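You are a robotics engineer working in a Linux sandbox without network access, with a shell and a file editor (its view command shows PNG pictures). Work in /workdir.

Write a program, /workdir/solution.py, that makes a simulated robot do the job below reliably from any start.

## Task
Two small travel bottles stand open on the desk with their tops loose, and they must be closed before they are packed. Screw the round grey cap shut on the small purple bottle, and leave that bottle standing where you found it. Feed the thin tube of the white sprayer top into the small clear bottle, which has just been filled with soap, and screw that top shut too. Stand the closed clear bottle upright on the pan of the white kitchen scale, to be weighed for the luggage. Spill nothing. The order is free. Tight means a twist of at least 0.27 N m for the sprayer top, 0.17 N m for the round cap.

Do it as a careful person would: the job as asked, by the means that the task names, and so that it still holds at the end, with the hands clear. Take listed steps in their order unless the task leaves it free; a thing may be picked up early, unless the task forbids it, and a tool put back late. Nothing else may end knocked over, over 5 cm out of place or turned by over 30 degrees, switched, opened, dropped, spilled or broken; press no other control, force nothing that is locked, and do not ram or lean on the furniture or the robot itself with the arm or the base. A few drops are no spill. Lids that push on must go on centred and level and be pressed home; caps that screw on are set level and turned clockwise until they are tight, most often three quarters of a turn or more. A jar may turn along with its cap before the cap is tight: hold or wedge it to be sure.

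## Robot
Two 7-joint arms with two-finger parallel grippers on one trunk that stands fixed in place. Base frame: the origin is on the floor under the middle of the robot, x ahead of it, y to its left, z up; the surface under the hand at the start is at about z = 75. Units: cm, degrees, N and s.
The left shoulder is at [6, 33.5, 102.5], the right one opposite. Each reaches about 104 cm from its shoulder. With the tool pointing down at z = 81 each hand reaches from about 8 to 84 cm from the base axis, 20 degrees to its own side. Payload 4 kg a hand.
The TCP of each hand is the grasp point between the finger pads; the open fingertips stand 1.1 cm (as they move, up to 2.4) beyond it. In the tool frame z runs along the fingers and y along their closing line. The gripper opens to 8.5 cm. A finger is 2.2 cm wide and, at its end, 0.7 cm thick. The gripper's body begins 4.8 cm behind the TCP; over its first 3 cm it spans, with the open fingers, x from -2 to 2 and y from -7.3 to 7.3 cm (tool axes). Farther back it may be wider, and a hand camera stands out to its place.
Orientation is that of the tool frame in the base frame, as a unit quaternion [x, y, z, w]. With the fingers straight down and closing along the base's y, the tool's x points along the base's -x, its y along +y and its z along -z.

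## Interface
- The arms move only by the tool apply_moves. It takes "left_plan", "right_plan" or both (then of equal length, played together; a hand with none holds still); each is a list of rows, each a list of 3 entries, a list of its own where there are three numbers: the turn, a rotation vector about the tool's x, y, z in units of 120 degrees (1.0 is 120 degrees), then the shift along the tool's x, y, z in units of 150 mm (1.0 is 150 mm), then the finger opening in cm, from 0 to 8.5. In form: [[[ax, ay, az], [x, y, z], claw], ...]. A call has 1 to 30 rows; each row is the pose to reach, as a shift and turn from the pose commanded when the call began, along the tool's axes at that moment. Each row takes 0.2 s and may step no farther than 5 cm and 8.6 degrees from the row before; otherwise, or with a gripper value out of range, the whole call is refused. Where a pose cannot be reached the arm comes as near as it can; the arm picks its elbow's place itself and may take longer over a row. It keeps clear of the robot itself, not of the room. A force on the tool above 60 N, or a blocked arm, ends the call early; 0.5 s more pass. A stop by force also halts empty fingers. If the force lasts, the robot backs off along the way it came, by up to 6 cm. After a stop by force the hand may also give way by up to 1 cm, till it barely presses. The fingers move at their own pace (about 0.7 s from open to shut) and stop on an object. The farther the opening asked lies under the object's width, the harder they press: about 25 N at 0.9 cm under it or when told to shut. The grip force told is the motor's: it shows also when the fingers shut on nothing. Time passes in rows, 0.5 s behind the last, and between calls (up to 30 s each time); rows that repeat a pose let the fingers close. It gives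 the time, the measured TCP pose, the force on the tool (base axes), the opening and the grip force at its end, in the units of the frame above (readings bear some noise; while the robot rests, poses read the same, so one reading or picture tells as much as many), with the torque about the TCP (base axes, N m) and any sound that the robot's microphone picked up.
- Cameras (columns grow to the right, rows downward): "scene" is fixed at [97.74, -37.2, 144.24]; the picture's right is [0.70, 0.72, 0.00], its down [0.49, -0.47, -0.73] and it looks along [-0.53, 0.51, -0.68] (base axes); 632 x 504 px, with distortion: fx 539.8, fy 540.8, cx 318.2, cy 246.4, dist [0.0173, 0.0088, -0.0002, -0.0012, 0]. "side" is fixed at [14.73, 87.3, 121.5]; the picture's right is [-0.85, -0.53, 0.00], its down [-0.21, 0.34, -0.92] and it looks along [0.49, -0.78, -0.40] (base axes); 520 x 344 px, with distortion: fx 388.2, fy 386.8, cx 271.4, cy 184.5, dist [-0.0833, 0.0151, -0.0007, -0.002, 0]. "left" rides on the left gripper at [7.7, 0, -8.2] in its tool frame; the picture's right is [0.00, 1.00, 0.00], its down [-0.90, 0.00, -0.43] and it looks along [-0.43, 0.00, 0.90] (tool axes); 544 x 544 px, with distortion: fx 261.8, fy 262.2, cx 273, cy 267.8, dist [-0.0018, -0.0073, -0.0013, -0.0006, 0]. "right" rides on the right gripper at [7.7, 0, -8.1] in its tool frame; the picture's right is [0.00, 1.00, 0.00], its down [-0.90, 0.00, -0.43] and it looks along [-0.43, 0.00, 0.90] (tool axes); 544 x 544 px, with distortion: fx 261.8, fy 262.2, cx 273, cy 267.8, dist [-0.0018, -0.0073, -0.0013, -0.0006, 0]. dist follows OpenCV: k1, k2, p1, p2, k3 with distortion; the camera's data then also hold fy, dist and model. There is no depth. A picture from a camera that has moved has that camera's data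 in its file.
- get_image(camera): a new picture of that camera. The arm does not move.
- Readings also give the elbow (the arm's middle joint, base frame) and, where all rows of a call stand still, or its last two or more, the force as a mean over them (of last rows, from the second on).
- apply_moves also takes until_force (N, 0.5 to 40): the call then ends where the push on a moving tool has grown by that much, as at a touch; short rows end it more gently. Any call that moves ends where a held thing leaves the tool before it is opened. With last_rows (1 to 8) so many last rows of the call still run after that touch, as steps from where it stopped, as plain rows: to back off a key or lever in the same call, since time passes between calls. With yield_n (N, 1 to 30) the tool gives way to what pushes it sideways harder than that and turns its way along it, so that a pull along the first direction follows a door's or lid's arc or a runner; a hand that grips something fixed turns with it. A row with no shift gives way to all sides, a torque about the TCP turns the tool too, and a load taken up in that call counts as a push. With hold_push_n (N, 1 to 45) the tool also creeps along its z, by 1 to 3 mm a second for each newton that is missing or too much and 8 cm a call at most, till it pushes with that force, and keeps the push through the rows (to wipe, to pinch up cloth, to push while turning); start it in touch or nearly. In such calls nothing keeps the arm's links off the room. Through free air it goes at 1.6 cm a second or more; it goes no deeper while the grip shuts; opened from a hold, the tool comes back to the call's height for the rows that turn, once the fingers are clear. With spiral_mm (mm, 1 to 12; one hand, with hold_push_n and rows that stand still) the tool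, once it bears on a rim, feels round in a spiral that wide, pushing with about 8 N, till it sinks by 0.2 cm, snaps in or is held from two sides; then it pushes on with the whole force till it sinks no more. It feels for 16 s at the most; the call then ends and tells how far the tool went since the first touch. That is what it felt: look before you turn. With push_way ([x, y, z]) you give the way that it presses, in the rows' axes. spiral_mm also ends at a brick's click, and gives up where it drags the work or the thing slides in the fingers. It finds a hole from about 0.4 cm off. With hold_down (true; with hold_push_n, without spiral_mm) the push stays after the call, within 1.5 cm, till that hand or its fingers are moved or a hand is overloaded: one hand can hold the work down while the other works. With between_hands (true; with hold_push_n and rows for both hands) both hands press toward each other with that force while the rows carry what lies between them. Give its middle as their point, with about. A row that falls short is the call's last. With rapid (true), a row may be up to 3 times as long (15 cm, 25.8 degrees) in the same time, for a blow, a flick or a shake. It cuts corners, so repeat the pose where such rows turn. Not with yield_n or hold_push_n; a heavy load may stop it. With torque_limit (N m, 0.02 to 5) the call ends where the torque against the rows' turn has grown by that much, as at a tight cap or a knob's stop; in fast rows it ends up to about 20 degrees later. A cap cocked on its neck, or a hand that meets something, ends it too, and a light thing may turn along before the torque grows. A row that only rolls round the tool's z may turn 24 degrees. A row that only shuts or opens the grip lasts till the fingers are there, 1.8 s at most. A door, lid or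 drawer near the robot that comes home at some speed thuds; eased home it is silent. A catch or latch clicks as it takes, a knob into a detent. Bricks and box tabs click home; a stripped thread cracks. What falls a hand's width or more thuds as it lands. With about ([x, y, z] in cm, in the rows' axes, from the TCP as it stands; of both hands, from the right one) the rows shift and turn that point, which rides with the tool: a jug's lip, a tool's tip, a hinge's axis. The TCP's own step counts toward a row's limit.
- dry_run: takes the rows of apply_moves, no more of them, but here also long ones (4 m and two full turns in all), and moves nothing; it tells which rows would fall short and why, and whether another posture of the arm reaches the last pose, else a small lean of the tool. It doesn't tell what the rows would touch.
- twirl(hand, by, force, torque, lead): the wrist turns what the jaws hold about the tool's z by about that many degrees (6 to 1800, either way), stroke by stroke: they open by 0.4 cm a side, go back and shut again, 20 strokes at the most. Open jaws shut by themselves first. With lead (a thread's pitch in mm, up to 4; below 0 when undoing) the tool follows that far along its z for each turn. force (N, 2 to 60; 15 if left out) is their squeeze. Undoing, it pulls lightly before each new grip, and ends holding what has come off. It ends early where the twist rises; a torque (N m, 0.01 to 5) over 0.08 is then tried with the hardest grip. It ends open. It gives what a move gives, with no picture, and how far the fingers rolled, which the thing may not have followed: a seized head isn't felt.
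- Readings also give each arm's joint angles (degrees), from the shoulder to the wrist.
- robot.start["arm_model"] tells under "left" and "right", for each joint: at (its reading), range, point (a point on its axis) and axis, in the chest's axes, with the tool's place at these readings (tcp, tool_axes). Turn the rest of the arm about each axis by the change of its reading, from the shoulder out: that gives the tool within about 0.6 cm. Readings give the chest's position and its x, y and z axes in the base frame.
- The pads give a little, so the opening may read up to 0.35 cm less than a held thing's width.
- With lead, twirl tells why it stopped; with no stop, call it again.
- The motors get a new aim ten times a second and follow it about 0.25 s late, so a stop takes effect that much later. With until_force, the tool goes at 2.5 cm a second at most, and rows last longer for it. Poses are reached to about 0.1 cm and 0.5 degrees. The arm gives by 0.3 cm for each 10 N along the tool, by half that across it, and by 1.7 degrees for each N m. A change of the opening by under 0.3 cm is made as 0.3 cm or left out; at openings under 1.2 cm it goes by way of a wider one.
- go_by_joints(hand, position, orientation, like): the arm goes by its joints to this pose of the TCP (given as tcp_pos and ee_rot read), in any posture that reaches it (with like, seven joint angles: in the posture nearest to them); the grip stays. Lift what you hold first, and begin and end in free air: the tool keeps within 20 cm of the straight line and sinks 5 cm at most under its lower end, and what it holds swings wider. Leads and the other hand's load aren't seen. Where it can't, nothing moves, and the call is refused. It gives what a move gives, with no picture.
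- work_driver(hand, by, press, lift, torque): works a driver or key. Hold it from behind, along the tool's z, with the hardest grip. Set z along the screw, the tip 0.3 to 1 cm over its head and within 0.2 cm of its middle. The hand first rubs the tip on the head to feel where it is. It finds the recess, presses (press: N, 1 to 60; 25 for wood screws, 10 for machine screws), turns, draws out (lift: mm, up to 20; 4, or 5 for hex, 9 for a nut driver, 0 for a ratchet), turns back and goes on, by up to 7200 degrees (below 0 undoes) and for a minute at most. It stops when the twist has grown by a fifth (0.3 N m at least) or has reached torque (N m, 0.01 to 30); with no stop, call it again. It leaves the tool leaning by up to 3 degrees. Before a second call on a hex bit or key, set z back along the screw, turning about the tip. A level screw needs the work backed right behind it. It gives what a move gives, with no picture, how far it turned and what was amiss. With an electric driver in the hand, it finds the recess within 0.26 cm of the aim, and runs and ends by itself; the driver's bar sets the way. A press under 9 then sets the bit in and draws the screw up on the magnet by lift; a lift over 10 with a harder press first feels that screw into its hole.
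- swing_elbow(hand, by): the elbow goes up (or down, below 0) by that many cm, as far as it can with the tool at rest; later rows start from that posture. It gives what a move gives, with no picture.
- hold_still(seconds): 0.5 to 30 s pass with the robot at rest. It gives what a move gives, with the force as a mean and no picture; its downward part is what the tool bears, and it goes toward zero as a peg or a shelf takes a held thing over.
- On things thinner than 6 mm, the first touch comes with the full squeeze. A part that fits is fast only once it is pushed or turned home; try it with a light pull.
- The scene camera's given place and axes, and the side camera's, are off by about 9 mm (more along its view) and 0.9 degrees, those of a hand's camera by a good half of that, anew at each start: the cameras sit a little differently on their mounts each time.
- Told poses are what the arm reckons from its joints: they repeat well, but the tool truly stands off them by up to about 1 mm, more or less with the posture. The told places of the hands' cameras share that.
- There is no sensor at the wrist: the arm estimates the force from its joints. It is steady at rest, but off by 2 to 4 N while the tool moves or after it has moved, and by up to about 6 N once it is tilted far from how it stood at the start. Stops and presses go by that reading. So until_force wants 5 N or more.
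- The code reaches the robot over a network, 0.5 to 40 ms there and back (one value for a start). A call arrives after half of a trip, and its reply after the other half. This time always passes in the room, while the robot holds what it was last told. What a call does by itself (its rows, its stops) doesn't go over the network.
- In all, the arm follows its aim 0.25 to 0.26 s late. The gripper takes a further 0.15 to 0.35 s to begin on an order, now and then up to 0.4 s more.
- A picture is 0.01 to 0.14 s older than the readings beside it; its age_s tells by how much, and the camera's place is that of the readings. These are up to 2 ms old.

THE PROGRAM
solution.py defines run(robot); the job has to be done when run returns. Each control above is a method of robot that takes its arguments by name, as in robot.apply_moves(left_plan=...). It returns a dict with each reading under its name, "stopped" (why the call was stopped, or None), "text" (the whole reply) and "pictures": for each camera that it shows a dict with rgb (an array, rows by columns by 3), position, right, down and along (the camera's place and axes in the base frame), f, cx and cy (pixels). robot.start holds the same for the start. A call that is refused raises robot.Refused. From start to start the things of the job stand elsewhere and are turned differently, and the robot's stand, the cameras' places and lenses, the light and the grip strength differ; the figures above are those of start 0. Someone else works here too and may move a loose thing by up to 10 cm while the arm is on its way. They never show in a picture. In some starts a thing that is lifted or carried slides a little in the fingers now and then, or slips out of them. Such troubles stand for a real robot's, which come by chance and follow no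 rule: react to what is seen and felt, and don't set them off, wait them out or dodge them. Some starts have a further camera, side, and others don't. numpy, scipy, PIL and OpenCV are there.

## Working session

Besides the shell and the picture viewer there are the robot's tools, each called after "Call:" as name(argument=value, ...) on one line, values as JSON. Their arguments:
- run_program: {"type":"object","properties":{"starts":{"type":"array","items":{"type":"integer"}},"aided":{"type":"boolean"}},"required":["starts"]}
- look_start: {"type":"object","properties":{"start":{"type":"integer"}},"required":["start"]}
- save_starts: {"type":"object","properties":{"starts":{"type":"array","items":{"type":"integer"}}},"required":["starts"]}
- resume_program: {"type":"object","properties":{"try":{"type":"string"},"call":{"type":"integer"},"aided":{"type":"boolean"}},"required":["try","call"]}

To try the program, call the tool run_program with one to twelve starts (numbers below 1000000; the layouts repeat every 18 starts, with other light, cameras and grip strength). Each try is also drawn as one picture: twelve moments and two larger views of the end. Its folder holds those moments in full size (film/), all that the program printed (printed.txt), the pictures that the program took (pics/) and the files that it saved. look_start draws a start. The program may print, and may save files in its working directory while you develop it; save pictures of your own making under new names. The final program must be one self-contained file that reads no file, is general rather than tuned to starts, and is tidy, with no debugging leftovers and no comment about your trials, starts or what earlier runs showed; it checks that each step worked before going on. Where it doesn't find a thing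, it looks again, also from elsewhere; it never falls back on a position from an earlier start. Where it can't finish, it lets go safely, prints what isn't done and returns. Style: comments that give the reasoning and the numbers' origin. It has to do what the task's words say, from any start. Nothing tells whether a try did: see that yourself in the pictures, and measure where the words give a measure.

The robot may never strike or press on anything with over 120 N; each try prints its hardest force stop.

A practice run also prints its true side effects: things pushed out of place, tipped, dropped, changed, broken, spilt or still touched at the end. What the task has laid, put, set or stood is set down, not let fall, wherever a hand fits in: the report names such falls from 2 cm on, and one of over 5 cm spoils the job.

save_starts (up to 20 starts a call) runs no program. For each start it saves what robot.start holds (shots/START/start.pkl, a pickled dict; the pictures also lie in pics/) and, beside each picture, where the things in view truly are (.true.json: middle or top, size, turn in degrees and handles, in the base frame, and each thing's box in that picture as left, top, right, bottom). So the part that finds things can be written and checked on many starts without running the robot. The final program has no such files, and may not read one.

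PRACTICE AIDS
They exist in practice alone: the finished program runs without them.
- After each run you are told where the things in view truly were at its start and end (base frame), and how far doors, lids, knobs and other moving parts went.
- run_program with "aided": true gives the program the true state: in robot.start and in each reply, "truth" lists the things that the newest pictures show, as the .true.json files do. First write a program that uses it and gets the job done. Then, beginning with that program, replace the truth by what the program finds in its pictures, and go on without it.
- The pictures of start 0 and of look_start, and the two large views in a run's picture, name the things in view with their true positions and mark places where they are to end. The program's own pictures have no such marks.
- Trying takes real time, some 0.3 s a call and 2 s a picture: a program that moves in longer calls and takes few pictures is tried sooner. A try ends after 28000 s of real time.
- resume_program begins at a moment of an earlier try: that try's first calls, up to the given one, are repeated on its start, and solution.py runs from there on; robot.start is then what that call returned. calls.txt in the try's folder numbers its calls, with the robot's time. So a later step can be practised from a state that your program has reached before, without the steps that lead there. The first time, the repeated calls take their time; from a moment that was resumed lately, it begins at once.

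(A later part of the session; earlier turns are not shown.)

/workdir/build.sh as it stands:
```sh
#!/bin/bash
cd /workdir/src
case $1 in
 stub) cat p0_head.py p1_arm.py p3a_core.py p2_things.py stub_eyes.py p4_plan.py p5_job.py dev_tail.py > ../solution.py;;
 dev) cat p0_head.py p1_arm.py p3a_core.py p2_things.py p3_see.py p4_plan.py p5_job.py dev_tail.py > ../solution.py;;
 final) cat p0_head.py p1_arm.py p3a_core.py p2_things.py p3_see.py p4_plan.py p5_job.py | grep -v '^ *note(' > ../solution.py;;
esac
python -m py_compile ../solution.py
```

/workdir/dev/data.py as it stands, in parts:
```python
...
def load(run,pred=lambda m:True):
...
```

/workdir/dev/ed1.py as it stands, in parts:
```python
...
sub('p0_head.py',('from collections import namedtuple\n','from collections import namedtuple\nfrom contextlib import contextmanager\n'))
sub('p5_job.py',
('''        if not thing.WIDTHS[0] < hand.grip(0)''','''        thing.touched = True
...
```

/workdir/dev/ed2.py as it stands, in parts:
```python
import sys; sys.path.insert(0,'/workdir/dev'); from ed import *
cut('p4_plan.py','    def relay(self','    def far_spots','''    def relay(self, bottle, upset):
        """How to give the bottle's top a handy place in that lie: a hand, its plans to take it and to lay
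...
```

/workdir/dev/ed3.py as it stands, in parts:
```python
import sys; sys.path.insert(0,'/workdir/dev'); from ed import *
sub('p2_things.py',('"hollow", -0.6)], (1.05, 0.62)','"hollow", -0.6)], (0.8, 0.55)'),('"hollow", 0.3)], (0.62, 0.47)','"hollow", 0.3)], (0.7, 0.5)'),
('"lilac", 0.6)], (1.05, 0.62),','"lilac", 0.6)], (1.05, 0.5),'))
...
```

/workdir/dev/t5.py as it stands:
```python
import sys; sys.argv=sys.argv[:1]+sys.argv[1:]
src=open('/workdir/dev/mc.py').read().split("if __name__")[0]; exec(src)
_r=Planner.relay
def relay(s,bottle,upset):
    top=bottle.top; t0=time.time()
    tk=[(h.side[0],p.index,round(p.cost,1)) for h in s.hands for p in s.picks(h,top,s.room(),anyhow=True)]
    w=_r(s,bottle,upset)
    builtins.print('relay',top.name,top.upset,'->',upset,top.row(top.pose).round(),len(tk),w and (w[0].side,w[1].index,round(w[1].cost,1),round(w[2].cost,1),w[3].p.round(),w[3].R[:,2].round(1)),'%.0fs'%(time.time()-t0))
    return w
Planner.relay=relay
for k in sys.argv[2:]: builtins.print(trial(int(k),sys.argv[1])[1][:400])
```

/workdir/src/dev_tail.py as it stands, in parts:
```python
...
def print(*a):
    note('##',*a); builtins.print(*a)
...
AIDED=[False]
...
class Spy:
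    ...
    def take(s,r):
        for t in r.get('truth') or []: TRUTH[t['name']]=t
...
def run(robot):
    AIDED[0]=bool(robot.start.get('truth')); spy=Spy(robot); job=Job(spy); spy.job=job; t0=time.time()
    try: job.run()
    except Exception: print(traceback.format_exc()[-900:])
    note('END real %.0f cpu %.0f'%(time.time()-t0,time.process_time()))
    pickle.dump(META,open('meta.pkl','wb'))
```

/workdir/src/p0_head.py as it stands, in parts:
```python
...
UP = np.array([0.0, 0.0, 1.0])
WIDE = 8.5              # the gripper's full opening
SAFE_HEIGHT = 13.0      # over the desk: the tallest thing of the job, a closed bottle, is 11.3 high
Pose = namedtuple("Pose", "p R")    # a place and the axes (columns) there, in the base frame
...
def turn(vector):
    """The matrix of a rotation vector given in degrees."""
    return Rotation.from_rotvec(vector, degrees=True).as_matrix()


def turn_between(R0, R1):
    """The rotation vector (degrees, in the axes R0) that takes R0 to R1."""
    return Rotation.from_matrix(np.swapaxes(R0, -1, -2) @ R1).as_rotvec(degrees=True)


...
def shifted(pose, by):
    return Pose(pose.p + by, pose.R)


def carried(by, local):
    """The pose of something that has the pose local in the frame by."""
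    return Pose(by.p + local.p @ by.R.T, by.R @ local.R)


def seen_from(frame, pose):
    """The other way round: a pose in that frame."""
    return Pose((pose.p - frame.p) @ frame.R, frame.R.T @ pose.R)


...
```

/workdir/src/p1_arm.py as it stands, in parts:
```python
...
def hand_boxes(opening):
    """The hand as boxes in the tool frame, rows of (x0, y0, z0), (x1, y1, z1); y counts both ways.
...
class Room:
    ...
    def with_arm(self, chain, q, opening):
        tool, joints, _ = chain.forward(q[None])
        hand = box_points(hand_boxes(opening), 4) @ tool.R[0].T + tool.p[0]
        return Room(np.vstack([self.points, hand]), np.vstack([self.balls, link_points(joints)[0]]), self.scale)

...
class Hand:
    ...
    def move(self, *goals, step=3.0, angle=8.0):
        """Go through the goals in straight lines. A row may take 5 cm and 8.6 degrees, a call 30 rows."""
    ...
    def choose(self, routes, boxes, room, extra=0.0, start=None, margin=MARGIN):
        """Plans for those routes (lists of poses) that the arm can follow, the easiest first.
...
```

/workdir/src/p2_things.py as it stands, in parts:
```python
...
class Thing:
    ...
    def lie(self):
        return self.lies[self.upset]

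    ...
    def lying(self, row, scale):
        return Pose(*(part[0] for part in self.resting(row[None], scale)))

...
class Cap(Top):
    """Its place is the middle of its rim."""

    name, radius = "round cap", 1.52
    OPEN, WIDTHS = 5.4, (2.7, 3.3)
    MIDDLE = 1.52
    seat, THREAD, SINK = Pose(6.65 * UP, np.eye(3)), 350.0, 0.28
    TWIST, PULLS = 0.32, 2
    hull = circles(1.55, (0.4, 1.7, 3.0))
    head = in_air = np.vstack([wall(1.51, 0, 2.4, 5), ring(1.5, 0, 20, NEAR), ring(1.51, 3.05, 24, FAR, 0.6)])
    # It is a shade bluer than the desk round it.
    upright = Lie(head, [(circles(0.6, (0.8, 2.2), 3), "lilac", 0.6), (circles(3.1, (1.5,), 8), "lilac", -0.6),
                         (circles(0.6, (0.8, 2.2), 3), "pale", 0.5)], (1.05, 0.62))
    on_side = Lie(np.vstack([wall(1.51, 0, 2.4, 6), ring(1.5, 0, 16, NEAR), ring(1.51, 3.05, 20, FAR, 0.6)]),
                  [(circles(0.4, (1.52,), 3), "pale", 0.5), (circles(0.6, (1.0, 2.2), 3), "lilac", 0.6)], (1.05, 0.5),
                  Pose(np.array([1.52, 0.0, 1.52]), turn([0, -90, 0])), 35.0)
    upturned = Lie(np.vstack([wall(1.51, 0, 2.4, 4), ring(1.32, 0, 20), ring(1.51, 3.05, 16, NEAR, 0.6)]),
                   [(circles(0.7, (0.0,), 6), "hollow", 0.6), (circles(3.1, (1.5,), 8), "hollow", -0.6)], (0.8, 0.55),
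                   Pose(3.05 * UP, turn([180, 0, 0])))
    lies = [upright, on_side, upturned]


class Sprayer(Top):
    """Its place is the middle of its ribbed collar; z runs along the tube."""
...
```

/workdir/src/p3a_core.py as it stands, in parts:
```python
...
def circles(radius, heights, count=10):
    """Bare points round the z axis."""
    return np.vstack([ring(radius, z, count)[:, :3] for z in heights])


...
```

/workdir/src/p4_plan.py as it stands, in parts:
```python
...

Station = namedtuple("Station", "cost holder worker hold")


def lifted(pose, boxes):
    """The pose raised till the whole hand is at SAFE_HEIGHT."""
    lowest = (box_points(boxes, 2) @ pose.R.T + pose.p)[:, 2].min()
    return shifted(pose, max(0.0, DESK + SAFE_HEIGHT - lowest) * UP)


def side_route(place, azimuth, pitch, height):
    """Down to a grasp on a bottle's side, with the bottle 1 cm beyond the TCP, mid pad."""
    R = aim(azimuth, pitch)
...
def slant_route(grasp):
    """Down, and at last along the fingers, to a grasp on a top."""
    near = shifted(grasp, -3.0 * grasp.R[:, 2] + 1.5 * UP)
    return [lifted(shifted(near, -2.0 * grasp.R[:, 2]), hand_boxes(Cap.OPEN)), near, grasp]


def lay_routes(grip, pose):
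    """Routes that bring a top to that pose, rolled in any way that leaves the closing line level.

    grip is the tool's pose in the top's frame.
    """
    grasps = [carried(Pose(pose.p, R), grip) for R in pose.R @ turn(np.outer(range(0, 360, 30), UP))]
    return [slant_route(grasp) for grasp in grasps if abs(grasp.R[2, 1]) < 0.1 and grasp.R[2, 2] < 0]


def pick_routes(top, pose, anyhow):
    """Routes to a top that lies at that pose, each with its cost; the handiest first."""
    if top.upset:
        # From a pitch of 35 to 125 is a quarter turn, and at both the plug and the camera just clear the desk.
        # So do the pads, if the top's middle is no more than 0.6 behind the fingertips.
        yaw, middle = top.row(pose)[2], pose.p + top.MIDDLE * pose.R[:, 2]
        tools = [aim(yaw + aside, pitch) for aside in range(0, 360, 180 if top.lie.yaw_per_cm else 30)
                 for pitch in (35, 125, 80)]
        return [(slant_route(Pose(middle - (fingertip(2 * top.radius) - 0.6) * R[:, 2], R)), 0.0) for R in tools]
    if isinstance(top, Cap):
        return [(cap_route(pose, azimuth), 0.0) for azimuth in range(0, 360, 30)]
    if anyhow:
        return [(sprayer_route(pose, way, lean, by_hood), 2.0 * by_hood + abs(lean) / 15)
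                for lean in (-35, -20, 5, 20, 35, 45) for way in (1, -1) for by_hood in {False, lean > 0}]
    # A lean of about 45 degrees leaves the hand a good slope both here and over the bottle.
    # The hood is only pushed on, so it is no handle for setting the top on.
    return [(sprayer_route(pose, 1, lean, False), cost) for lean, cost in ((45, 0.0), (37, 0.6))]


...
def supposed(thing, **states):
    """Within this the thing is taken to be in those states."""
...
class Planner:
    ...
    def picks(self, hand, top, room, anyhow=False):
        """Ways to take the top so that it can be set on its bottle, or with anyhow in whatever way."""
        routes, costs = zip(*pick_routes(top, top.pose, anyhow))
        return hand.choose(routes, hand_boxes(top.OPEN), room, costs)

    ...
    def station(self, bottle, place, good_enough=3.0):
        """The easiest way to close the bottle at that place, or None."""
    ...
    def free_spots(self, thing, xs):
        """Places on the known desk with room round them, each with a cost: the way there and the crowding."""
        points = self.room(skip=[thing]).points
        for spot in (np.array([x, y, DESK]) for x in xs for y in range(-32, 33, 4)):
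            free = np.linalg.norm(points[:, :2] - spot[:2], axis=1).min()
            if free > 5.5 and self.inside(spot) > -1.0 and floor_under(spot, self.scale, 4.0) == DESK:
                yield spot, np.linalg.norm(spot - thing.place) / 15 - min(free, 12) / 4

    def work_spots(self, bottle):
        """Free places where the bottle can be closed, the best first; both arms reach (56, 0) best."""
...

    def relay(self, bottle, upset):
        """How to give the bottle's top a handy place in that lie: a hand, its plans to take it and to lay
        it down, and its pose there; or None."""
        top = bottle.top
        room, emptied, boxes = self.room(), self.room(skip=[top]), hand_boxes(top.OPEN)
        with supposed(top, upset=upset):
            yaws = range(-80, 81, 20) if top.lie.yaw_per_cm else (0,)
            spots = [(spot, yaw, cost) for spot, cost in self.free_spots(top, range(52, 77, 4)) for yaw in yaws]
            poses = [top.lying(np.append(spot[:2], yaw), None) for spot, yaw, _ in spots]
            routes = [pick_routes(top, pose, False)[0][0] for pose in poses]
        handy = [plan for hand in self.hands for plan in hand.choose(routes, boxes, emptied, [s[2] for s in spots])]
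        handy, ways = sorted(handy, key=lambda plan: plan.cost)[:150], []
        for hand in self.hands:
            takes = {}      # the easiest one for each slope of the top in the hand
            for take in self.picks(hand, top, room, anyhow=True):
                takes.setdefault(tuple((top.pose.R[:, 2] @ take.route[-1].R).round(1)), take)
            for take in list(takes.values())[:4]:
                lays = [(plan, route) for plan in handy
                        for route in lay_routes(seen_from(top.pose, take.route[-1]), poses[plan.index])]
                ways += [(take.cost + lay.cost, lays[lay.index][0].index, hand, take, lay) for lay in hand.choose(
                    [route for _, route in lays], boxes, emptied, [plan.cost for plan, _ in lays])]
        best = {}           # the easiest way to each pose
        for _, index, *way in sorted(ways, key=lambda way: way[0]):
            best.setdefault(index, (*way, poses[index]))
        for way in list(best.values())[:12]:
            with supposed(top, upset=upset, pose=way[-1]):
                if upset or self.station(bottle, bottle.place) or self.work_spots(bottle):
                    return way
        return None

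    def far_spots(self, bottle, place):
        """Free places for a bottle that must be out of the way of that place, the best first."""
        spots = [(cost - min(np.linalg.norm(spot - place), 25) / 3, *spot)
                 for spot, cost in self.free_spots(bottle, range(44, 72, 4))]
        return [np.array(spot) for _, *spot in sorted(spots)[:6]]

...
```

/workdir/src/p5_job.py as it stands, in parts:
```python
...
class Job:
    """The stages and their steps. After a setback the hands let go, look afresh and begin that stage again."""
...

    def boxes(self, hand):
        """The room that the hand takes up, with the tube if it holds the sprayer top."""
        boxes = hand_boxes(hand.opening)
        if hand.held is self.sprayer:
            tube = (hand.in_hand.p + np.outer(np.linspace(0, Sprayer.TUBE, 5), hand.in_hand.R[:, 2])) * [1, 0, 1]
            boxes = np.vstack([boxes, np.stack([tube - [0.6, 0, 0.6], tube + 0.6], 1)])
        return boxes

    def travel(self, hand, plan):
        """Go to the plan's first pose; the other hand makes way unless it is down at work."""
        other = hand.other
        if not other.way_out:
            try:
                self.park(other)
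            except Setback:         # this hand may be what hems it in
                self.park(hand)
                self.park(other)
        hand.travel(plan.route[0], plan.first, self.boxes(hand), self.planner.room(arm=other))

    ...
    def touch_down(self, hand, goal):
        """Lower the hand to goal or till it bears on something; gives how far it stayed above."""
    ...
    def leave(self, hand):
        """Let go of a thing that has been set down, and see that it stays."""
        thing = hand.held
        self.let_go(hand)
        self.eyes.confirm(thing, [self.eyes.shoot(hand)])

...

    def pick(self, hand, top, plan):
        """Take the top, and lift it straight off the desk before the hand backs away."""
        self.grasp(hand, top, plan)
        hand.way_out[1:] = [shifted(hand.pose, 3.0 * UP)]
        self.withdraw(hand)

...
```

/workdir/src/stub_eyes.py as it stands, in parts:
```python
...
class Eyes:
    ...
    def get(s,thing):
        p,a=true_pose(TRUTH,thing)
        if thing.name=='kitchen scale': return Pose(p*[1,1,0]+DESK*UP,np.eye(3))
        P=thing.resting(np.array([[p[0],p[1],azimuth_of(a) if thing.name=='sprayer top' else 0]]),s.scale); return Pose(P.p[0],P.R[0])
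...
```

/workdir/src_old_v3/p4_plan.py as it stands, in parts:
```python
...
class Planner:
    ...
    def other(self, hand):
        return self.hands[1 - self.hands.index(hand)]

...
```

Call:
run_program(starts=[148,149], aided=true)

```text
start 148: the program ran to its end; ended at 429 s after 184 calls; force stops 0; side effects: none; picture: runs/040_start148/film.png
truly, at the start (base frame, cm): cooling lotion bottle middle [36.9, -27.7, 78.7], turned 77.0 degrees; travel spray bottle middle [70.2, -5.6, 78.9], turned 4.0 degrees; kitchen scale pan top [54.8, 1.5, 76.8], turned -90.0 degrees; kitchen scale tare button middle [44.4, -4.0, 76.9], slid to -0.0 (shut 0.0, open 0.2); kitchen scale middle [53.0, 1.5, 75.9], turned -90.0 degrees; round cap middle [47.0, -17.0, 76.5], turned -90.0 degrees; sprayer top middle [64.1, -8.3, 76.6], turned -24.0 degrees; sprayer button middle [61.5, -12.2, 76.1], slid to -0.0 (shut 0.0, open 0.4); clear sprayer hood middle [61.5, -12.1, 76.1], turned -24.0 degrees; right desk drawer middle [54.0, -10.3, 64.9], slid to 0.0 (shut 0.0, open 35.0)
truly, at the end (base frame, cm): cooling lotion bottle middle [36.7, -27.5, 78.7], turned 62.0 degrees; travel spray bottle middle [54.8, 1.2, 80.7], turned 30.0 degrees; kitchen scale pan top [54.8, 1.5, 76.8], turned -90.0 degrees; kitchen scale tare button middle [44.4, -4.0, 76.9], slid to -0.0 (shut 0.0, open 0.2); clear sprayer hood middle [54.8, 1.2, 86.1], turned -1.0 degrees; sprayer button middle [54.8, 1.2, 86.3], slid to -0.0 (shut 0.0, open 0.4); sprayer top middle [54.8, 1.2, 81.6], turned -1.0 degrees; kitchen scale middle [53.0, 1.5, 75.9], turned -90.0 degrees; round cap middle [36.7, -27.5, 82.9], turned -175.0 degrees
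truly, parts that move: kitchen scale tare button slides from 0 (shut) to 2 (open) mm: -0 at the start, -0 to -0 on the way, -0 at the end; sprayer button slides from 0 (shut) to 4 (open) mm: -0 at the start, -0 to -0 on the way, -0 at the end; right desk drawer slides from 0 (shut) to 350 (open) mm: 0 at the start, 0 to 0 on the way, 0 at the end; hand soap pump slides from 0 (shut) to 13 (open) mm: -0 at the start, -0 to -0 on the way, -0 at the end; laptop lid turns from 0 (shut) to 135 (open) degrees: -0 at the start, -0 to -0 on the way, -0 at the end

start 149: the program ran to its end; ended at 436 s after 181 calls; force stops 0; side effects: none; picture: runs/040_start149/film.png
truly, at the start (base frame, cm): cooling lotion bottle middle [44.5, -17.6, 78.7], turned 137.0 degrees; travel spray bottle middle [77.5, -29.3, 78.9], turned 139.0 degrees; kitchen scale pan top [59.8, 5.1, 76.8], turned -90.0 degrees; kitchen scale tare button middle [49.4, -0.4, 76.9], slid to -0.0 (shut 0.0, open 0.2); kitchen scale middle [58.0, 5.1, 75.9], turned -90.0 degrees; round cap middle [52.0, -17.0, 76.5], turned -90.0 degrees; clear sprayer hood middle [66.5, -12.1, 76.1], turned -24.0 degrees; sprayer button middle [66.5, -12.2, 76.1], slid to -0.0 (shut 0.0, open 0.4); sprayer top middle [69.1, -8.3, 76.6], turned -24.0 degrees; right desk drawer middle [59.0, -10.3, 64.9], slid to 0.0 (shut 0.0, open 35.0)
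truly, at the end (base frame, cm): cooling lotion bottle middle [44.4, -17.5, 78.7], turned 132.0 degrees; travel spray bottle middle [59.6, 5.1, 80.7], turned 108.0 degrees; kitchen scale pan top [59.8, 5.1, 76.8], turned -90.0 degrees; kitchen scale tare button middle [49.4, -0.4, 76.9], slid to -0.0 (shut 0.0, open 0.2); clear sprayer hood middle [59.6, 5.1, 86.1], turned -45.0 degrees; sprayer button middle [59.6, 5.1, 86.3], slid to -0.0 (shut 0.0, open 0.4); sprayer top middle [59.6, 5.1, 81.6], turned -45.0 degrees; kitchen scale middle [58.0, 5.1, 75.9], turned -90.0 degrees; round cap middle [44.4, -17.5, 82.9], turned -91.0 degrees; crumpled tissue middle [82.2, 21.9, 75.7], its own corners [[75.5, 23.2, 76.0], [80.8, 15.4, 75.8], [88.8, 19.9, 75.6], [85.3, 28.6, 75.5]], 74% lying open
truly, parts that move: kitchen scale tare button slides from 0 (shut) to 2 (open) mm: -0 at the start, -0 to -0 on the way, -0 at the end; sprayer button slides from 0 (shut) to 4 (open) mm: -0 at the start, -0 to -0 on the way, -0 at the end; right desk drawer slides from 0 (shut) to 350 (open) mm: 0 at the start, 0 to 0 on the way, 0 at the end; left desk drawer slides from 0 (shut) to 350 (open) mm: 0 at the start, 0 to 0 on the way, 0 at the end; laptop lid turns from 0 (shut) to 135 (open) degrees: -0 at the start, -0 to -0 on the way, -0 at the end; hand soap pump slides from 0 (shut) to 13 (open) mm: -0 at the start, -0 to -0 on the way, -0 at the end
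```

```bash
cd /workdir; sed -n 128,142p runs/039_start149/calls.txt | tr '\n' ';'; cat > dev/ed4.py <<'E'
import sys; sys.path.insert(0,'/workdir/dev'); from ed import *
sub('dev_tail.py',("    AIDED[0]=bool(robot.start.get('truth')); spy=Spy(robot); job=Job(spy); spy.job=job; t0=time.time()\n",
"""    AIDED[0]=bool(robot.start.get('truth')); spy=Spy(robot)
    if 'arm_model' not in robot.start: builtins.print('no arm model'); robot.start['arm_model']=pickle.load(open('/workdir/shots/0/start.pkl','rb'))['arm_model']
    job=Job(spy); spy.job=job; t0=time.time()
    if robot.start['t']>1:
        job.cap.touched=job.sprayer.touched=True
        job.purple.capped=job.purple.tight=robot.start['t']>250
    if 'hook' in globals(): hook(job)
"""))
E
python dev/ed4.py; ./build.sh dev
```

```text
128 269.6 s apply_moves;129 270.9 s apply_moves;130 272.4 s apply_moves;131 273.5 s apply_moves;132 275.4 s go_by_joints;133 277.1 s go_by_joints;134 279.9 s go_by_joints;135 282.4 s go_by_joints;136 285.0 s go_by_joints;137 285.0 s get_image;138 287.1 s go_by_joints;139 289.0 s go_by_joints;140 289.0 s get_image;141 291.2 s go_by_joints;142 291.2 s get_image;
```

Call:
resume_program(try="039_start148", call=65, aided=true)

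```text
start 148: the program ran to its end; ended at 672 s after 271 calls; force stops 0; side effects: cooling/cap on the floor; picture: runs/041_start148/film.png
truly, at the start (base frame, cm): cooling lotion bottle middle [36.9, -27.7, 78.7], turned 77.0 degrees; travel spray bottle middle [70.2, -5.6, 78.9], turned 4.0 degrees; kitchen scale pan top [54.8, 1.5, 76.8], turned -90.0 degrees; kitchen scale tare button middle [44.4, -4.0, 76.9], slid to -0.0 (shut 0.0, open 0.2); kitchen scale middle [53.0, 1.5, 75.9], turned -90.0 degrees; round cap middle [47.0, -17.0, 76.5], turned -90.0 degrees; sprayer top middle [64.1, -8.3, 76.6], turned -24.0 degrees; sprayer button middle [61.5, -12.2, 76.1], slid to -0.0 (shut 0.0, open 0.4); clear sprayer hood middle [61.5, -12.1, 76.1], turned -24.0 degrees; right desk drawer middle [54.0, -10.3, 64.9], slid to 0.0 (shut 0.0, open 35.0)
truly, at the end (base frame, cm): cooling lotion bottle middle [36.7, -27.8, 78.7], turned 76.0 degrees; travel spray bottle middle [54.8, 1.2, 80.7], turned 29.0 degrees; kitchen scale pan top [54.8, 1.5, 76.8], turned -90.0 degrees; kitchen scale tare button middle [44.4, -4.0, 76.9], slid to -0.0 (shut 0.0, open 0.2); clear sprayer hood middle [54.8, 1.2, 86.1], turned -21.0 degrees; sprayer button middle [54.8, 1.2, 86.3], slid to -0.0 (shut 0.0, open 0.4); sprayer top middle [54.8, 1.2, 81.6], turned -21.0 degrees; kitchen scale middle [53.0, 1.5, 75.9], turned -90.0 degrees
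truly, parts that move: kitchen scale tare button slides from 0 (shut) to 2 (open) mm: -0 at the start, -0 to -0 on the way, -0 at the end; sprayer button slides from 0 (shut) to 4 (open) mm: -0 at the start, -0 to -0 on the way, -0 at the end; right desk drawer slides from 0 (shut) to 350 (open) mm: 0 at the start, 0 to 0 on the way, 0 at the end; hand soap pump slides from 0 (shut) to 13 (open) mm: -0 at the start, -0 to -0 on the way, -0 at the end; laptop lid turns from 0 (shut) to 135 (open) degrees: -0 at the start, -0 to -0 on the way, -0 at the end
Trouble in closing the purple bottle: the left arm was stopped: stopped (left hand): the held thing left the tool; the commanded pose is now the measured one
Trouble in closing the purple bottle: no two hands get at the purple bottle and its top
Trouble in closing the purple bottle: no two hands get at the purple bottle and its top
Not done: closing the purple bottle (no two hands get at the purple bottle and its top)
```

```bash
cd /workdir; grep -v "^search [kpc]\|^search sp\| go " runs/041_start148/log.txt | cut -c1-190 | head -40; grep -n "left the tool" -B8 runs/041_start148/log.txt | cut -c1-150 | head -12
```

```text
search round cap 0 [ 52.72 -21.48   0.  ] [1.28 1.28 1.28] err [ 0.22 -0.08]
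search round cap 1 [ 52.62 -21.26 296.75] [1.08 1.07 1.06] err [0.12 0.14]
search round cap 2 [ 52.62 -21.38   0.  ] [1.22 1.2  1.19] err [0.12 0.02]
30 t191 ap r n1 p[39.2  6.  92.2] q[ 51  32  -1  87   6  58 -55] o5.39/0 F[1 1 0]  
confirm round cap 1.39 [-0.2  -0.26  0.  ] err [-0.09 -0.24]
36 t201 ap r n5 p[ 50.5 -25.   80.7] q[-25  50  -2 125  88 -53  -6] o5.39/0 F[-1  0 -1]  
confirm round cap 1.50 [0.02 0.03 0.  ] err [-0.07 -0.21]
38 t202 ap r n3 p[ 51.8 -22.9  77.5] q[-22  55  -4 124  81 -52  -2] o5.39/0 F[ 1  0 -1]  
confirm round cap 1.15 [0.02 0.03 0.  ] err [-0.05 -0.18]
40 t204 ap r n1 p[ 51.7 -22.8  77.5] q[-22  55  -4 124  81 -52  -2] o3.07/24 F[0 0 0]  
41 t205 ap r n6 p[ 49.8 -26.3  90.1] q[-28  35  -2 125 100 -56 -24] o3.07/24 F[0 0 0]  
46 t219 ap r n4 p[ 52.6 -24.9  80. ] q[ -8  53  -1  82 -28  70 -36] o3.04/24 F[ 1 -1  0]  
47 t222 ap r n11 p[ 52.5 -24.9  77.9] q[ -8  55  -1  82 -28  68 -36] o3.04/24 F[ 0  0 -1]  
48 t223 ap r n1 p[ 52.5 -24.9  77.9] q[ -8  55  -1  82 -28  68 -36] o4.65/0 F[ 0  0 -1]  
49 t225 ap r n5 p[ 54.  -27.4  90.2] q[-10  47   0  74 -27  85 -42] o4.65/0 F[-1  0  0]  
   WATCH round cap in None [ 52.5 -21.4  76.3] -> [ 51.8 -24.3  76.6] tilt 103 yaw 33.0
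confirm round cap 0.92 [-0.74  0.68 -8.81] err [-0.54  0.98]
51 t228 ap l n1 p[44.  46.8 97. ] q[-23   7   5 118 -16  38  39] o5.42/0 F[1 1 1]  
confirm round cap 1.21 [ 0.28 -0.94  7.13] err [-0.27  0.04]
57 t241 ap l n5 p[ 49.6 -20.8  80.7] q[ 49  53   6 107  27 -38 -16] o5.42/0 F[-1 -2  4]  
confirm round cap 1.16 [ 0.23 -0.33  0.55] err [-0.04 -0.3 ]
59 t242 ap l n3 p[ 51.1 -23.3  77.5] q[ 50  58   7 100  26 -37 -18] o5.42/0 F[-1 -2  3]  
confirm round cap 1.30 [ 0.05  0.03 -3.13] err [ 0.   -0.26]
61 t244 ap l n1 p[ 51.  -23.4  77.6] q[ 50  58   7 100  26 -36 -18] o3.04/24 F[-2 -2  4]  
62 t246 ap l n6 p[ 49.4 -18.1  90. ] q[ 36  41  -5 107  52 -28 -28] o3.04/24 F[-1 -2  3]  
REFUSED it found no way there; nothing moved [ 55. -21. 101.] [49. 33.  0. 92. 39.  5. 58.]
## Trouble in closing the purple bottle: the left arm was stopped: stopped (left hand): the held thing left the tool; the commanded pose is now the measured one
66 t257 ap l n1 p[ 48.1 -31.2  97.7] q[ 53  41 -10  77  37  20 100] o1.61/0 F[-2  0  3]  heard: thud, thud
67 t258 ap l n1 p[ 48.1 -31.2  97.6] q[ 53  41 -10  77  37  20 100] o8.53/0 F[-2 -1  3]  
82 t280 ap r n1 p[ 44.  -46.7  97. ] q[-28   7  -1 118 -14  38  37] o8.53/0 F[ 1  0 -1]  
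search round cap 0 [82.95 29.66  0.  ] [0.91 0.91 0.79] err [31.15 53.96]
search round cap 1 [ 61.81  11.78 177.65] [1.07 0.99 0.98] err [10.01 36.08]
search round cap 2 [ 37.79 -27.67   0.  ] [0.59 0.56 0.56] err [-14.01  -3.37]
## Trouble in closing the purple bottle: no two hands get at the purple bottle and its top
search round cap 0 [62.68  7.53  0.  ] [0.8  0.79 0.79] err [10.88 31.83]
search round cap 1 [ 61.79  11.8  176.83] [1.04 1.04 0.99] err [ 9.99 36.1 ]
search round cap 2 [61.9  10.74  0.  ] [0.18 0.15 0.15] err [10.1  35.04]
## Trouble in closing the purple bottle: no two hands get at the purple bottle and its top
search round cap 0 [62.47  7.92  0.  ] [0.79 0.78 0.78] err [10.67 32.22]
search round cap 1 [ 61.83  11.82 176.24] [1.07 1.04 1.03] err [10.03 36.12]
55-confirm round cap 1.16 [ 0.23 -0.33  0.55] err [-0.04 -0.3 ]
56-59 t242 ap l n3 p[ 51.1 -23.3  77.5] q[ 50  58   7 100  26 -37 -18] o5.42/0 F[-1 -2  3]  
57-confirm round cap 1.30 [ 0.05  0.03 -3.13] err [ 0.   -0.26]
58-61 t244 ap l n1 p[ 51.  -23.4  77.6] q[ 50  58   7 100  26 -36 -18] o3.04/24 F[-2 -2  4]  
59-62 t246 ap l n6 p[ 49.4 -18.1  90. ] q[ 36  41  -5 107  52 -28 -28] o3.04/24 F[-1 -2  3]  
60-REFUSED it found no way there; nothing moved [ 55. -21. 101.] [49. 33.  0. 92. 39.  5. 58.]
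61-63 t251 go l n0 p[ 41.3 -36.4 115.1] q[ 54  30  -7  88  45 -14  44] o3.04/24 F[-2 -3  3]  
62-64 t254 go l n0 p[ 47.1 -33.1 101.5] q[57 38 -5 81 40 10 84] o3.04/24 F[-2 -2  3]  
63:65 t256 go l n0 p[ 48.1 -31.1  97.5] q[ 53  41 -10  78  37  20 100] o0.00/19 F[-1  0  4] stopped (left hand): the held thing left the tool; the com
64:## Trouble in closing the purple bottle: the left arm was stopped: stopped (left hand): the held thing left the tool; the commanded pose is now the
```

View /workdir/runs/041_start148/film.png

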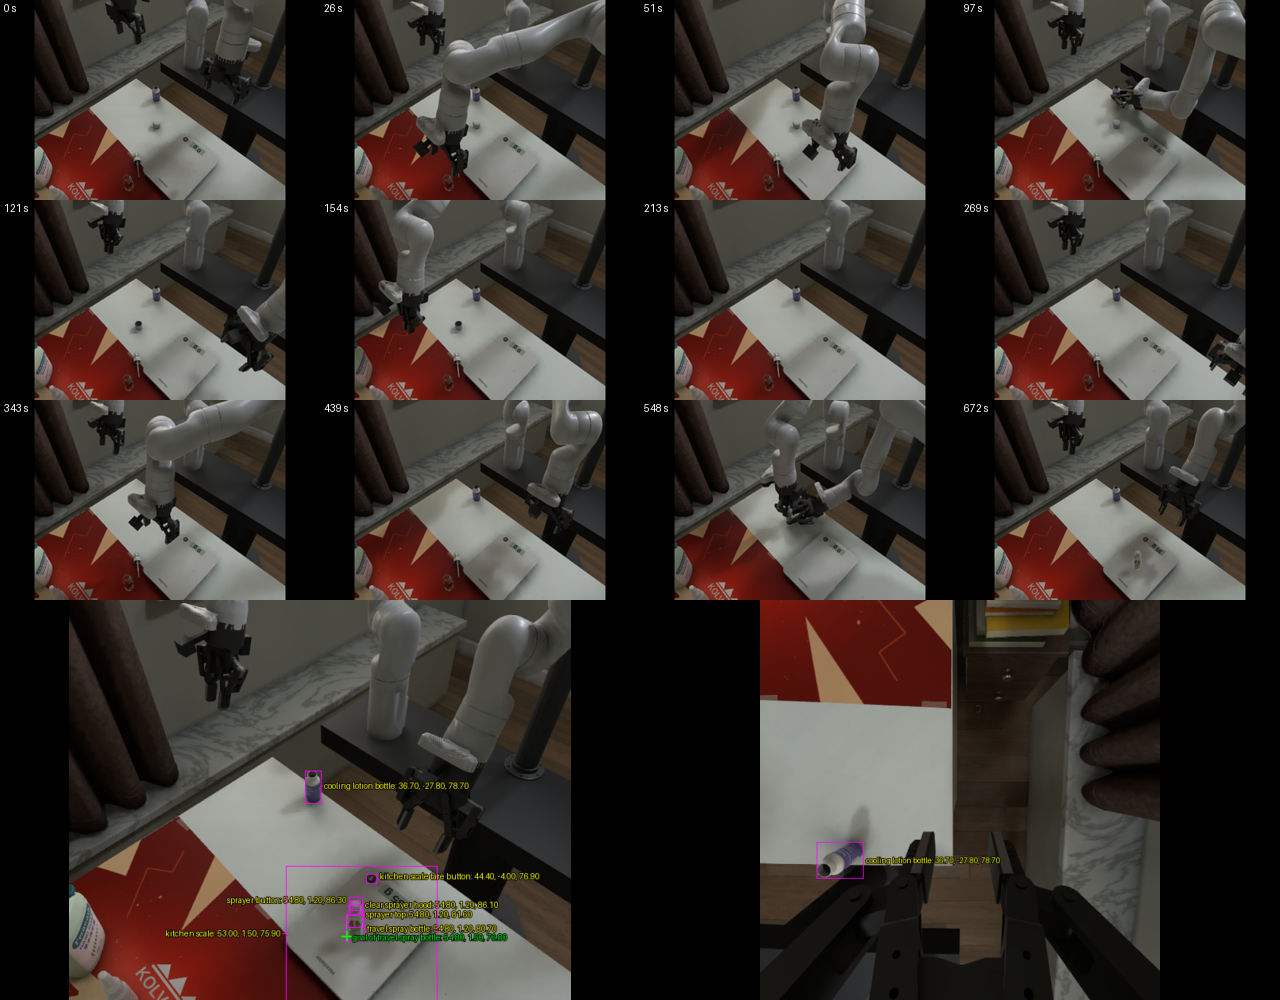

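```bash
cd /workdir; cat > dev/ed5.py <<'E'
import sys; sys.path.insert(0,'/workdir/dev'); from ed import *
cut('p4_plan.py','    def relay(self','    def far_spots','''    def handy_poses(self, top):
        """Free poses at which a hand could readily take the top in its present lie, each with a cost."""
        yaws = range(-80, 81, 20) if top.lie.yaw_per_cm else (0,)
        spots = [(spot, yaw, cost) for spot, cost in self.free_spots(top, range(52, 77, 4)) for yaw in yaws]
        poses, costs = [top.lying(np.append(spot[:2], yaw), None) for spot, yaw, _ in spots], {}
        routes, room = [pick_routes(top, pose, False)[0][0] for pose in poses], self.room(skip=[top])
        for hand in self.hands:
            for plan in hand.choose(routes, hand_boxes(top.OPEN), room, [cost for *_, cost in spots]):
                costs[plan.index] = min(plan.cost, costs.get(plan.index, np.inf))
        return [(poses[i], cost) for i, cost in costs.items()]

    def lays(self, hand, top, take, goals, height):
        """Ways to go on from that grasp, at that height, and lay the top down at one of the goals."""
        grasp, kinds = take.route[-1], []
        grip = seen_from(top.pose, grasp)
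        for pose, cost in goals:
            # A top is round, so it may come down with any roll that leaves the closing line level.
            for R in pose.R @ turn(np.outer(range(0, 360, 30), UP)):
                down = carried(Pose(pose.p, R), grip)
                if abs(down.R[2, 1]) < 0.1 and down.R[2, 2] < -0.4:
                    kinds.append((cost + np.linalg.norm(turn_between(grasp.R, down.R)) / 90, pose, down))
        kinds = sorted(kinds, key=lambda kind: kind[0])[:80]
        routes = [[grasp, shifted(grasp, height * UP), shifted(down, height * UP), *slant_route(down)[::-1]]
                  for *_, down in kinds]
        room = self.room(skip=[top]).with_arm(hand.other.chain, hand.other.rest_posture, WIDE)
        plans = hand.choose(routes, laden_boxes(top.OPEN, top, seen_from(grasp, top.pose)), room,
                            [kind[0] for kind in kinds], start=take.last)
        return [Relay(take.cost + lay.cost, hand, take, lay, kinds[lay.index][1]) for lay in plans]

    def relay(self, bottle, upset):
        """The easiest way to give the bottle's top a handy place in that lie, or None."""
        top, room = bottle.top, self.room()
        takes = [(hand, take) for hand in self.hands for take in self.picks(hand, top, room, anyhow=True)[:16]]
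        with supposed(top, upset=upset):
            goals = self.handy_poses(top)
        for height in (3.0, SAFE_HEIGHT):       # from low down a top that slips does not bounce away
            ways, best = [way for hand, take in takes for way in self.lays(hand, top, take, goals, height)], {}
            for way in sorted(ways, key=lambda way: way.cost):
                best.setdefault(id(way.pose), way)
            for way in list(best.values())[:12]:
                with supposed(top, upset=upset, pose=way.pose):
                    if upset or self.station(bottle, bottle.place) or self.work_spots(bottle):
                        return way
        return None

''')
cut('p4_plan.py','def lay_routes(','def pick_routes(','')
sub('p4_plan.py',('''Station = namedtuple("Station", "cost holder worker hold")
''','''Station = namedtuple("Station", "cost holder worker hold")
Relay = namedtuple("Relay", "cost hand take lay pose")


def laden_boxes(opening, held, in_hand):
    """The room that a hand takes up, with the tube if what it holds is the sprayer top."""
    if not isinstance(held, Sprayer):
        return hand_boxes(opening)
    tube = (in_hand.p + np.outer(np.linspace(2.0, Sprayer.TUBE, 5), in_hand.R[:, 2])) * [1, 0, 1]
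    return np.vstack([hand_boxes(opening), np.stack([tube - [0.5, 0, 0.5], tube + 0.5], 1)])
'''))
cut('p5_job.py','    def boxes(self','    def travel(','''    def boxes(self, hand):
        return laden_boxes(hand.opening, hand.held, hand.in_hand)

''')
cut('p5_job.py','    def relay(self','    def pick(','''    def relay(self, bottle, upset):
        """Lay the bottle's top down in a handier place, in that lie. Tells whether there was a way."""
        way, top = self.planner.relay(bottle, upset), bottle.top
        if not way:
            return False
        hand, (_, up, over, down, *way_out) = way.hand, way.lay.route
        self.grasp(hand, top, way.take)
        hand.way_out = [lifted(hand.pose, self.boxes(hand))]
        hand.move(Pose(np.append(hand.pose.p[:2], up.p[2]), up.R), over, shifted(down, UP), step=1.5)
        self.touch_down(hand, down)
        top.pose, top.upset, hand.way_out = way.pose, upset, way_out[::-1]
        self.leave(hand)
        return True

''')
sub('p2_things.py',('''                  [(circles(0.4, (1.52,), 3), "pale", 0.5), (circles(0.6, (1.0, 2.2), 3), "lilac", 0.6)], (1.05, 0.5),
''','''                  [(circles(0.4, (1.52,), 3), "pale", 0.5), (circles(0.6, (1.2, 2.2), 3), "lilac", 0.6),
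                   (circles(3.1, (0.0,), 8) @ turn([0, 90, 0]) + MIDDLE * UP, "lilac", -0.6),
                   (circles(0.6, (0.0,), 4), "hollow", 0.4)], (1.05, 0.5),
'''))
E
python dev/ed5.py; sed -i "s/w and (w\[0\].side.*round(1)),'%/w and (w.hand.side,w.take.index,round(w.take.cost,1),round(w.lay.cost,1),w.pose.p.round(),w.pose.R[:,2].round(1),round(w.lay.route[1].p[2]-w.lay.route[0].p[2])),'%/" dev/t5.py; (python dev/t5.py upset 5 0 1 2 | sed 's/np.float64//g' | cut -c1-220 | head -14) & python dev/t5.py l14 0 1 | sed 's/np.float64//g' | cut -c1-220 | head -8; wait
```

```text
relay sprayer top 0 -> 0 [  66.  -20. -160.] 2 None 1s
relay sprayer top 0 -> 0 [  66.  -20. -160.] 8 ('right', 6, (2.1), (1.4), array([ 64., -20.,  76.]), array([ 0.2, -1. ,  0.1]), 3) 8s
0 ok n183 23s ki[49  5] pu[ 63 -18] cl[ 75 -29] sp[ 66 -20] ro[ 52 -17]  
relay sprayer top 0 -> 0 [  66.  -20. -159.] 2 None 1s
relay sprayer top 0 -> 0 [  66.  -20. -159.] 8 ('right', 6, (2.1), (1.4), array([ 64., -20.,  76.]), array([ 0.2, -1. ,  0.1]), 3) 9s
1 ok n183 24s ki[49  5] pu[ 63 -18] cl[ 75 -29] sp[ 66 -20] ro[ 52 -17]  
relay sprayer top 1 -> 0 [69. -6.  0.] 18 ('left', 22, (1.7), (2.2), array([68., -8., 76.]), array([0.2, 1. , 0.1]), 3) 7s
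5 ok n186 17s ki[54 24] pu[ 53 -26] cl[80 -4] sp[72  0] ro[57 -7] sprayer top->[ 69.  -6. 109.]  ['clear bottle: the right hand was stopped: the thing left the tool']
relay round cap 1 -> 0 [ 55.  21. -57.] 4 ('left', 0, (1.7), (2.3), array([60., 28., 75.]), array([0., 0., 1.]), 3) 1s
relay sprayer top 0 -> 0 [73. -5. 56.] 8 ('right', 5, (4.4), (1.5), array([ 72., -16.,  76.]), array([0.5, 0.9, 0.1]), 3) 6s
0 ok n211 20s ki[53  1] pu[46 18] cl[89 -1] sp[72 -6] ro[ 57 -12] round cap->[ 55.  21. -62.]  ['purple bottle: the right hand was stopped: the thing left the tool']
relay round cap 2 -> 1 [ 55. -17.   0.] 36 ('right', 28, (1.2), (1.9), array([ 52., -23.,  77.]), array([-0.2, -1. ,  0. ]), 3) 5s
relay round cap 1 -> 0 [ 52. -24.  80.] 9 ('right', 4, (1.3), (0.3), array([ 52., -24.,  75.]), array([0., 0., 1.]), 3) 1s
relay sprayer top 0 -> 0 [67. -6. 56.] 1 ('right', 4, (2.1), (2.4), array([52., -8., 76.]), array([0.5, 0.9, 0.1]), 3) 3s
1 ok n208 16s ki[49  4] pu[ 64 -15] cl[76  8] sp[68 -6] ro[ 52 -12] round cap->[ 55. -17.  79.]  ['purple bottle: the right arm was stopped: the thing left the tool']
relay sprayer top 1 -> 0 [ 67. -19.   0.] 22 ('right', 30, (1.7), (1.6), array([ 68., -20.,  76.]), array([ 0.2, -1. ,  0.1]), 3) 8s
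2 ok n190 15s ki[54 25] pu[48 -1] cl[ 86 -23] sp[ 72 -10] ro[ 57 -17] sprayer top->[ 67. -19.  78.]  ['clear bottle: the right hand was stopped: the thing left the tool']
```

```bash
cd /workdir; cat > dev/ed6.py <<'E'
import sys; sys.path.insert(0,'/workdir/dev'); from ed import *
sub('p4_plan.py',('''[[grasp, shifted(grasp, height * UP), shifted(down, height * UP), *slant_route(down)[::-1]]
                  for *_, down in kinds]''','''[[shifted(grasp, height * UP), shifted(down, height * UP), *slant_route(down)[::-1]]
                  for *_, down in kinds]'''))
sub('p5_job.py',('(_, up, over, down, *way_out)','(up, over, down, *way_out)'))
E
python dev/ed6.py; sed -i "s/round(w.lay.route\[1\].p\[2\]-w.lay.route\[0\].p\[2\])/round(w.lay.route[1].p[2]-w.lay.route[2].p[2])/" dev/t5.py; python dev/t5.py l14 0 1 | sed 's/np.float64//g' | cut -c1-220 | head -8; grep -c "^stood" runs/038*/log.txt; ./build.sh dev
```

```text
relay sprayer top 0 -> 0 [  66.  -20. -160.] 2 ('right', 7, (4.0), (2.2), array([ 56., -32.,  76.]), array([ 0.2, -1. ,  0.1]), 13) 2s
0 ok n144 5s ki[49  5] pu[ 63 -18] cl[ 75 -29] sp[ 66 -20] ro[ 52 -17]  
relay sprayer top 0 -> 0 [  66.  -20. -159.] 2 ('right', 7, (4.0), (2.2), array([ 56., -32.,  76.]), array([ 0.2, -1. ,  0.1]), 13) 2s
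1 ok n144 5s ki[49  5] pu[ 63 -18] cl[ 75 -29] sp[ 66 -20] ro[ 52 -17]  
runs/038_start104/log.txt:2
runs/038_start122/log.txt:2
runs/038_start140/log.txt:2
runs/038_start86/log.txt:2
```

Call:
resume_program(try="039_start148", call=65, aided=true)

```text
start 148: the program ran to its end; ended at 706 s after 281 calls; force stops 0; side effects: none; picture: runs/042_start148/film.png
truly, at the start (base frame, cm): cooling lotion bottle middle [36.9, -27.7, 78.7], turned 77.0 degrees; travel spray bottle middle [70.2, -5.6, 78.9], turned 4.0 degrees; kitchen scale pan top [54.8, 1.5, 76.8], turned -90.0 degrees; kitchen scale tare button middle [44.4, -4.0, 76.9], slid to -0.0 (shut 0.0, open 0.2); kitchen scale middle [53.0, 1.5, 75.9], turned -90.0 degrees; round cap middle [47.0, -17.0, 76.5], turned -90.0 degrees; sprayer top middle [64.1, -8.3, 76.6], turned -24.0 degrees; sprayer button middle [61.5, -12.2, 76.1], slid to -0.0 (shut 0.0, open 0.4); clear sprayer hood middle [61.5, -12.1, 76.1], turned -24.0 degrees; right desk drawer middle [54.0, -10.3, 64.9], slid to 0.0 (shut 0.0, open 35.0)
truly, at the end (base frame, cm): cooling lotion bottle middle [36.4, -27.7, 78.7], turned 63.0 degrees; travel spray bottle middle [54.8, 1.2, 80.7], turned -46.0 degrees; kitchen scale pan top [54.8, 1.5, 76.8], turned -90.0 degrees; kitchen scale tare button middle [44.4, -4.0, 76.9], slid to -0.0 (shut 0.0, open 0.2); clear sprayer hood middle [54.8, 1.2, 86.1], turned 94.0 degrees; sprayer button middle [54.8, 1.2, 86.3], slid to -0.0 (shut 0.0, open 0.4); sprayer top middle [54.8, 1.2, 81.6], turned 94.0 degrees; kitchen scale middle [53.0, 1.5, 75.9], turned -90.0 degrees; round cap middle [36.4, -27.7, 82.9], turned 15.0 degrees
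truly, parts that move: kitchen scale tare button slides from 0 (shut) to 2 (open) mm: -0 at the start, -0 to -0 on the way, -0 at the end; sprayer button slides from 0 (shut) to 4 (open) mm: -0 at the start, -0 to -0 on the way, -0 at the end; right desk drawer slides from 0 (shut) to 350 (open) mm: 0 at the start, 0 to 0 on the way, 0 at the end; laptop lid turns from 0 (shut) to 135 (open) degrees: -0 at the start, -0 to -0 on the way, -0 at the end; hand soap pump slides from 0 (shut) to 13 (open) mm: -0 at the start, -0 to -0 on the way, -0 at the end
Trouble in closing the clear bottle: the right arm was stopped: stopped (right hand): the held thing left the tool; the commanded pose is now the measured one
```

```bash
cd /workdir; grep  "cap\|##\|sprayer\|left the" runs/042_start148/log.txt | cut -c1-150 | head -50; grep -n "left the tool" -B6 runs/042_start148/log.txt | cut -c1-150 | head -7
```

```text
search sprayer top 0 [ 62.49 -10.79  56.28] [0.89 0.81 0.46] err [-0.08 -0.25] 1
search sprayer top 1 [ 52.61 -21.32   0.  ] [0.41 0.39 0.39] err [ -9.95 -10.78] -56
search round cap 0 [ 52.72 -21.47   0.  ] [1.3  1.3  1.29] err [ 0.22 -0.07]
search round cap 1 [ 52.98 -21.46 195.02] [1.26 1.26 1.23] err [ 0.48 -0.06]
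search round cap 2 [ 52.33 -21.58   0.  ] [1.22 1.22 1.22] err [-0.17 -0.18]
confirm round cap 1.33 [-0.02 -0.05  0.  ] err [-0.19 -0.23]
confirm round cap 1.19 [ 0.06 -0.3   0.  ] err [-0.14 -0.53]
confirm round cap 0.84 [-0.    0.21  0.  ] err [-0.14 -0.33]
   WATCH round cap in None [ 52.5 -21.4  76.3] -> [ 52.9 -24.7  76.6] tilt 103 yaw 161.0
confirm round cap 1.14 [  0.54  -0.74 -15.95] err [-0.36 -0.04]
confirm round cap 1.03 [0.29 0.32 4.65] err [-0.07  0.28]
confirm round cap 0.84 [ 0.17  0.46 -1.41] err [0.11 0.74]
confirm round cap 0.83 [ 0.01 -0.04  0.11] err [0.12 0.7 ]
   WATCH round cap in None [ 52.9 -24.7  76.6] -> [ 52.  -23.5  76.5] tilt 0 yaw 167.0
confirm round cap 0.85 [-0.39  0.69  0.  ] err [-0.39  0.19]
confirm round cap 1.02 [ 0.59 -0.22  0.  ] err [ 0.2  -0.03]
confirm round cap 1.23 [-0.1   0.02  0.  ] err [ 0.1  -0.02]
confirm round cap 1.40 [-0.02  0.04  0.  ] err [0.08 0.02]
confirm sprayer top 0.89 [ 0.06  0.02 -0.61] err [-0.01 -0.22] 0
confirm sprayer top 1.01 [0.01 0.06 0.17] err [-0.   -0.16] 0
confirm sprayer top 0.96 [0. 0. 0.] err [-0.   -0.16] 0
155 t428 go r n0 p[ 69.9 -20.2  98.7] q[ -5  32  -1 101  96 -35 -67] o0.00/14 F[-2 -1  2] stopped (right hand): the held thing left the tool; the comm
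## Trouble in closing the clear bottle: the right arm was stopped: stopped (right hand): the held thing left the tool; the commanded pose is now the m
   WATCH clear sprayer hood in None [ 61.5 -12.1  76.1] -> [ 66.  -25.4  76.1] tilt 96 yaw 11.0
search sprayer top 0 [ 65.8  -27.44 268.51] [0.81 0.48 0.48] err [-0.18 -0.15] -1
search sprayer top 1 [33.62  1.62  0.  ] [0.41 0.41 0.39] err [-32.37  28.91] 91
confirm sprayer top 0.88 [-0.02  0.36  0.71] err [-0.2   0.21] -0
confirm sprayer top 0.97 [ 0.08 -0.05 -0.73] err [-0.12  0.15] -1
confirm sprayer top 1.00 [ 0.01 -0.03  0.28] err [-0.11  0.12] -1
   WATCH clear sprayer hood in None [ 47.8 -20.1  84.4] -> [54.7  1.3 87.7] tilt 1 yaw 94.0
   WATCH clear sprayer hood in None [54.7  1.3 87.7] -> [54.8  1.2 86.1] tilt 0 yaw 94.0
155-confirm sprayer top 1.01 [0.01 0.06 0.17] err [-0.   -0.16] 0
156-151 t423 ap r n3 p[ 62.  -11.6  77.7] q[  2  51  -4 108  74 -33 -27] o4.25/0 F[0 1 0]  
157-confirm sprayer top 0.96 [0. 0. 0.] err [-0.   -0.16] 0
158-153 t425 ap r n1 p[ 62.  -11.6  77.7] q[  2  51  -4 108  74 -33 -27] o2.48/24 F[-1  1  0]  
159-154 t427 ap r n6 p[ 59.9 -14.6  90.8] q[ -1  33  -2 110 101 -35 -57] o2.48/24 F[-1  0 -1]  
160-REFUSED it found no way there; nothing moved [ 72. -45. 113.] [ -9.  17.  -1. 100.  62.   5. -58.]
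161:155 t428 go r n0 p[ 69.9 -20.2  98.7] q[ -5  32  -1 101  96 -35 -67] o0.00/14 F[-2 -1  2] stopped (right hand): the held thing left the tool; the 
```

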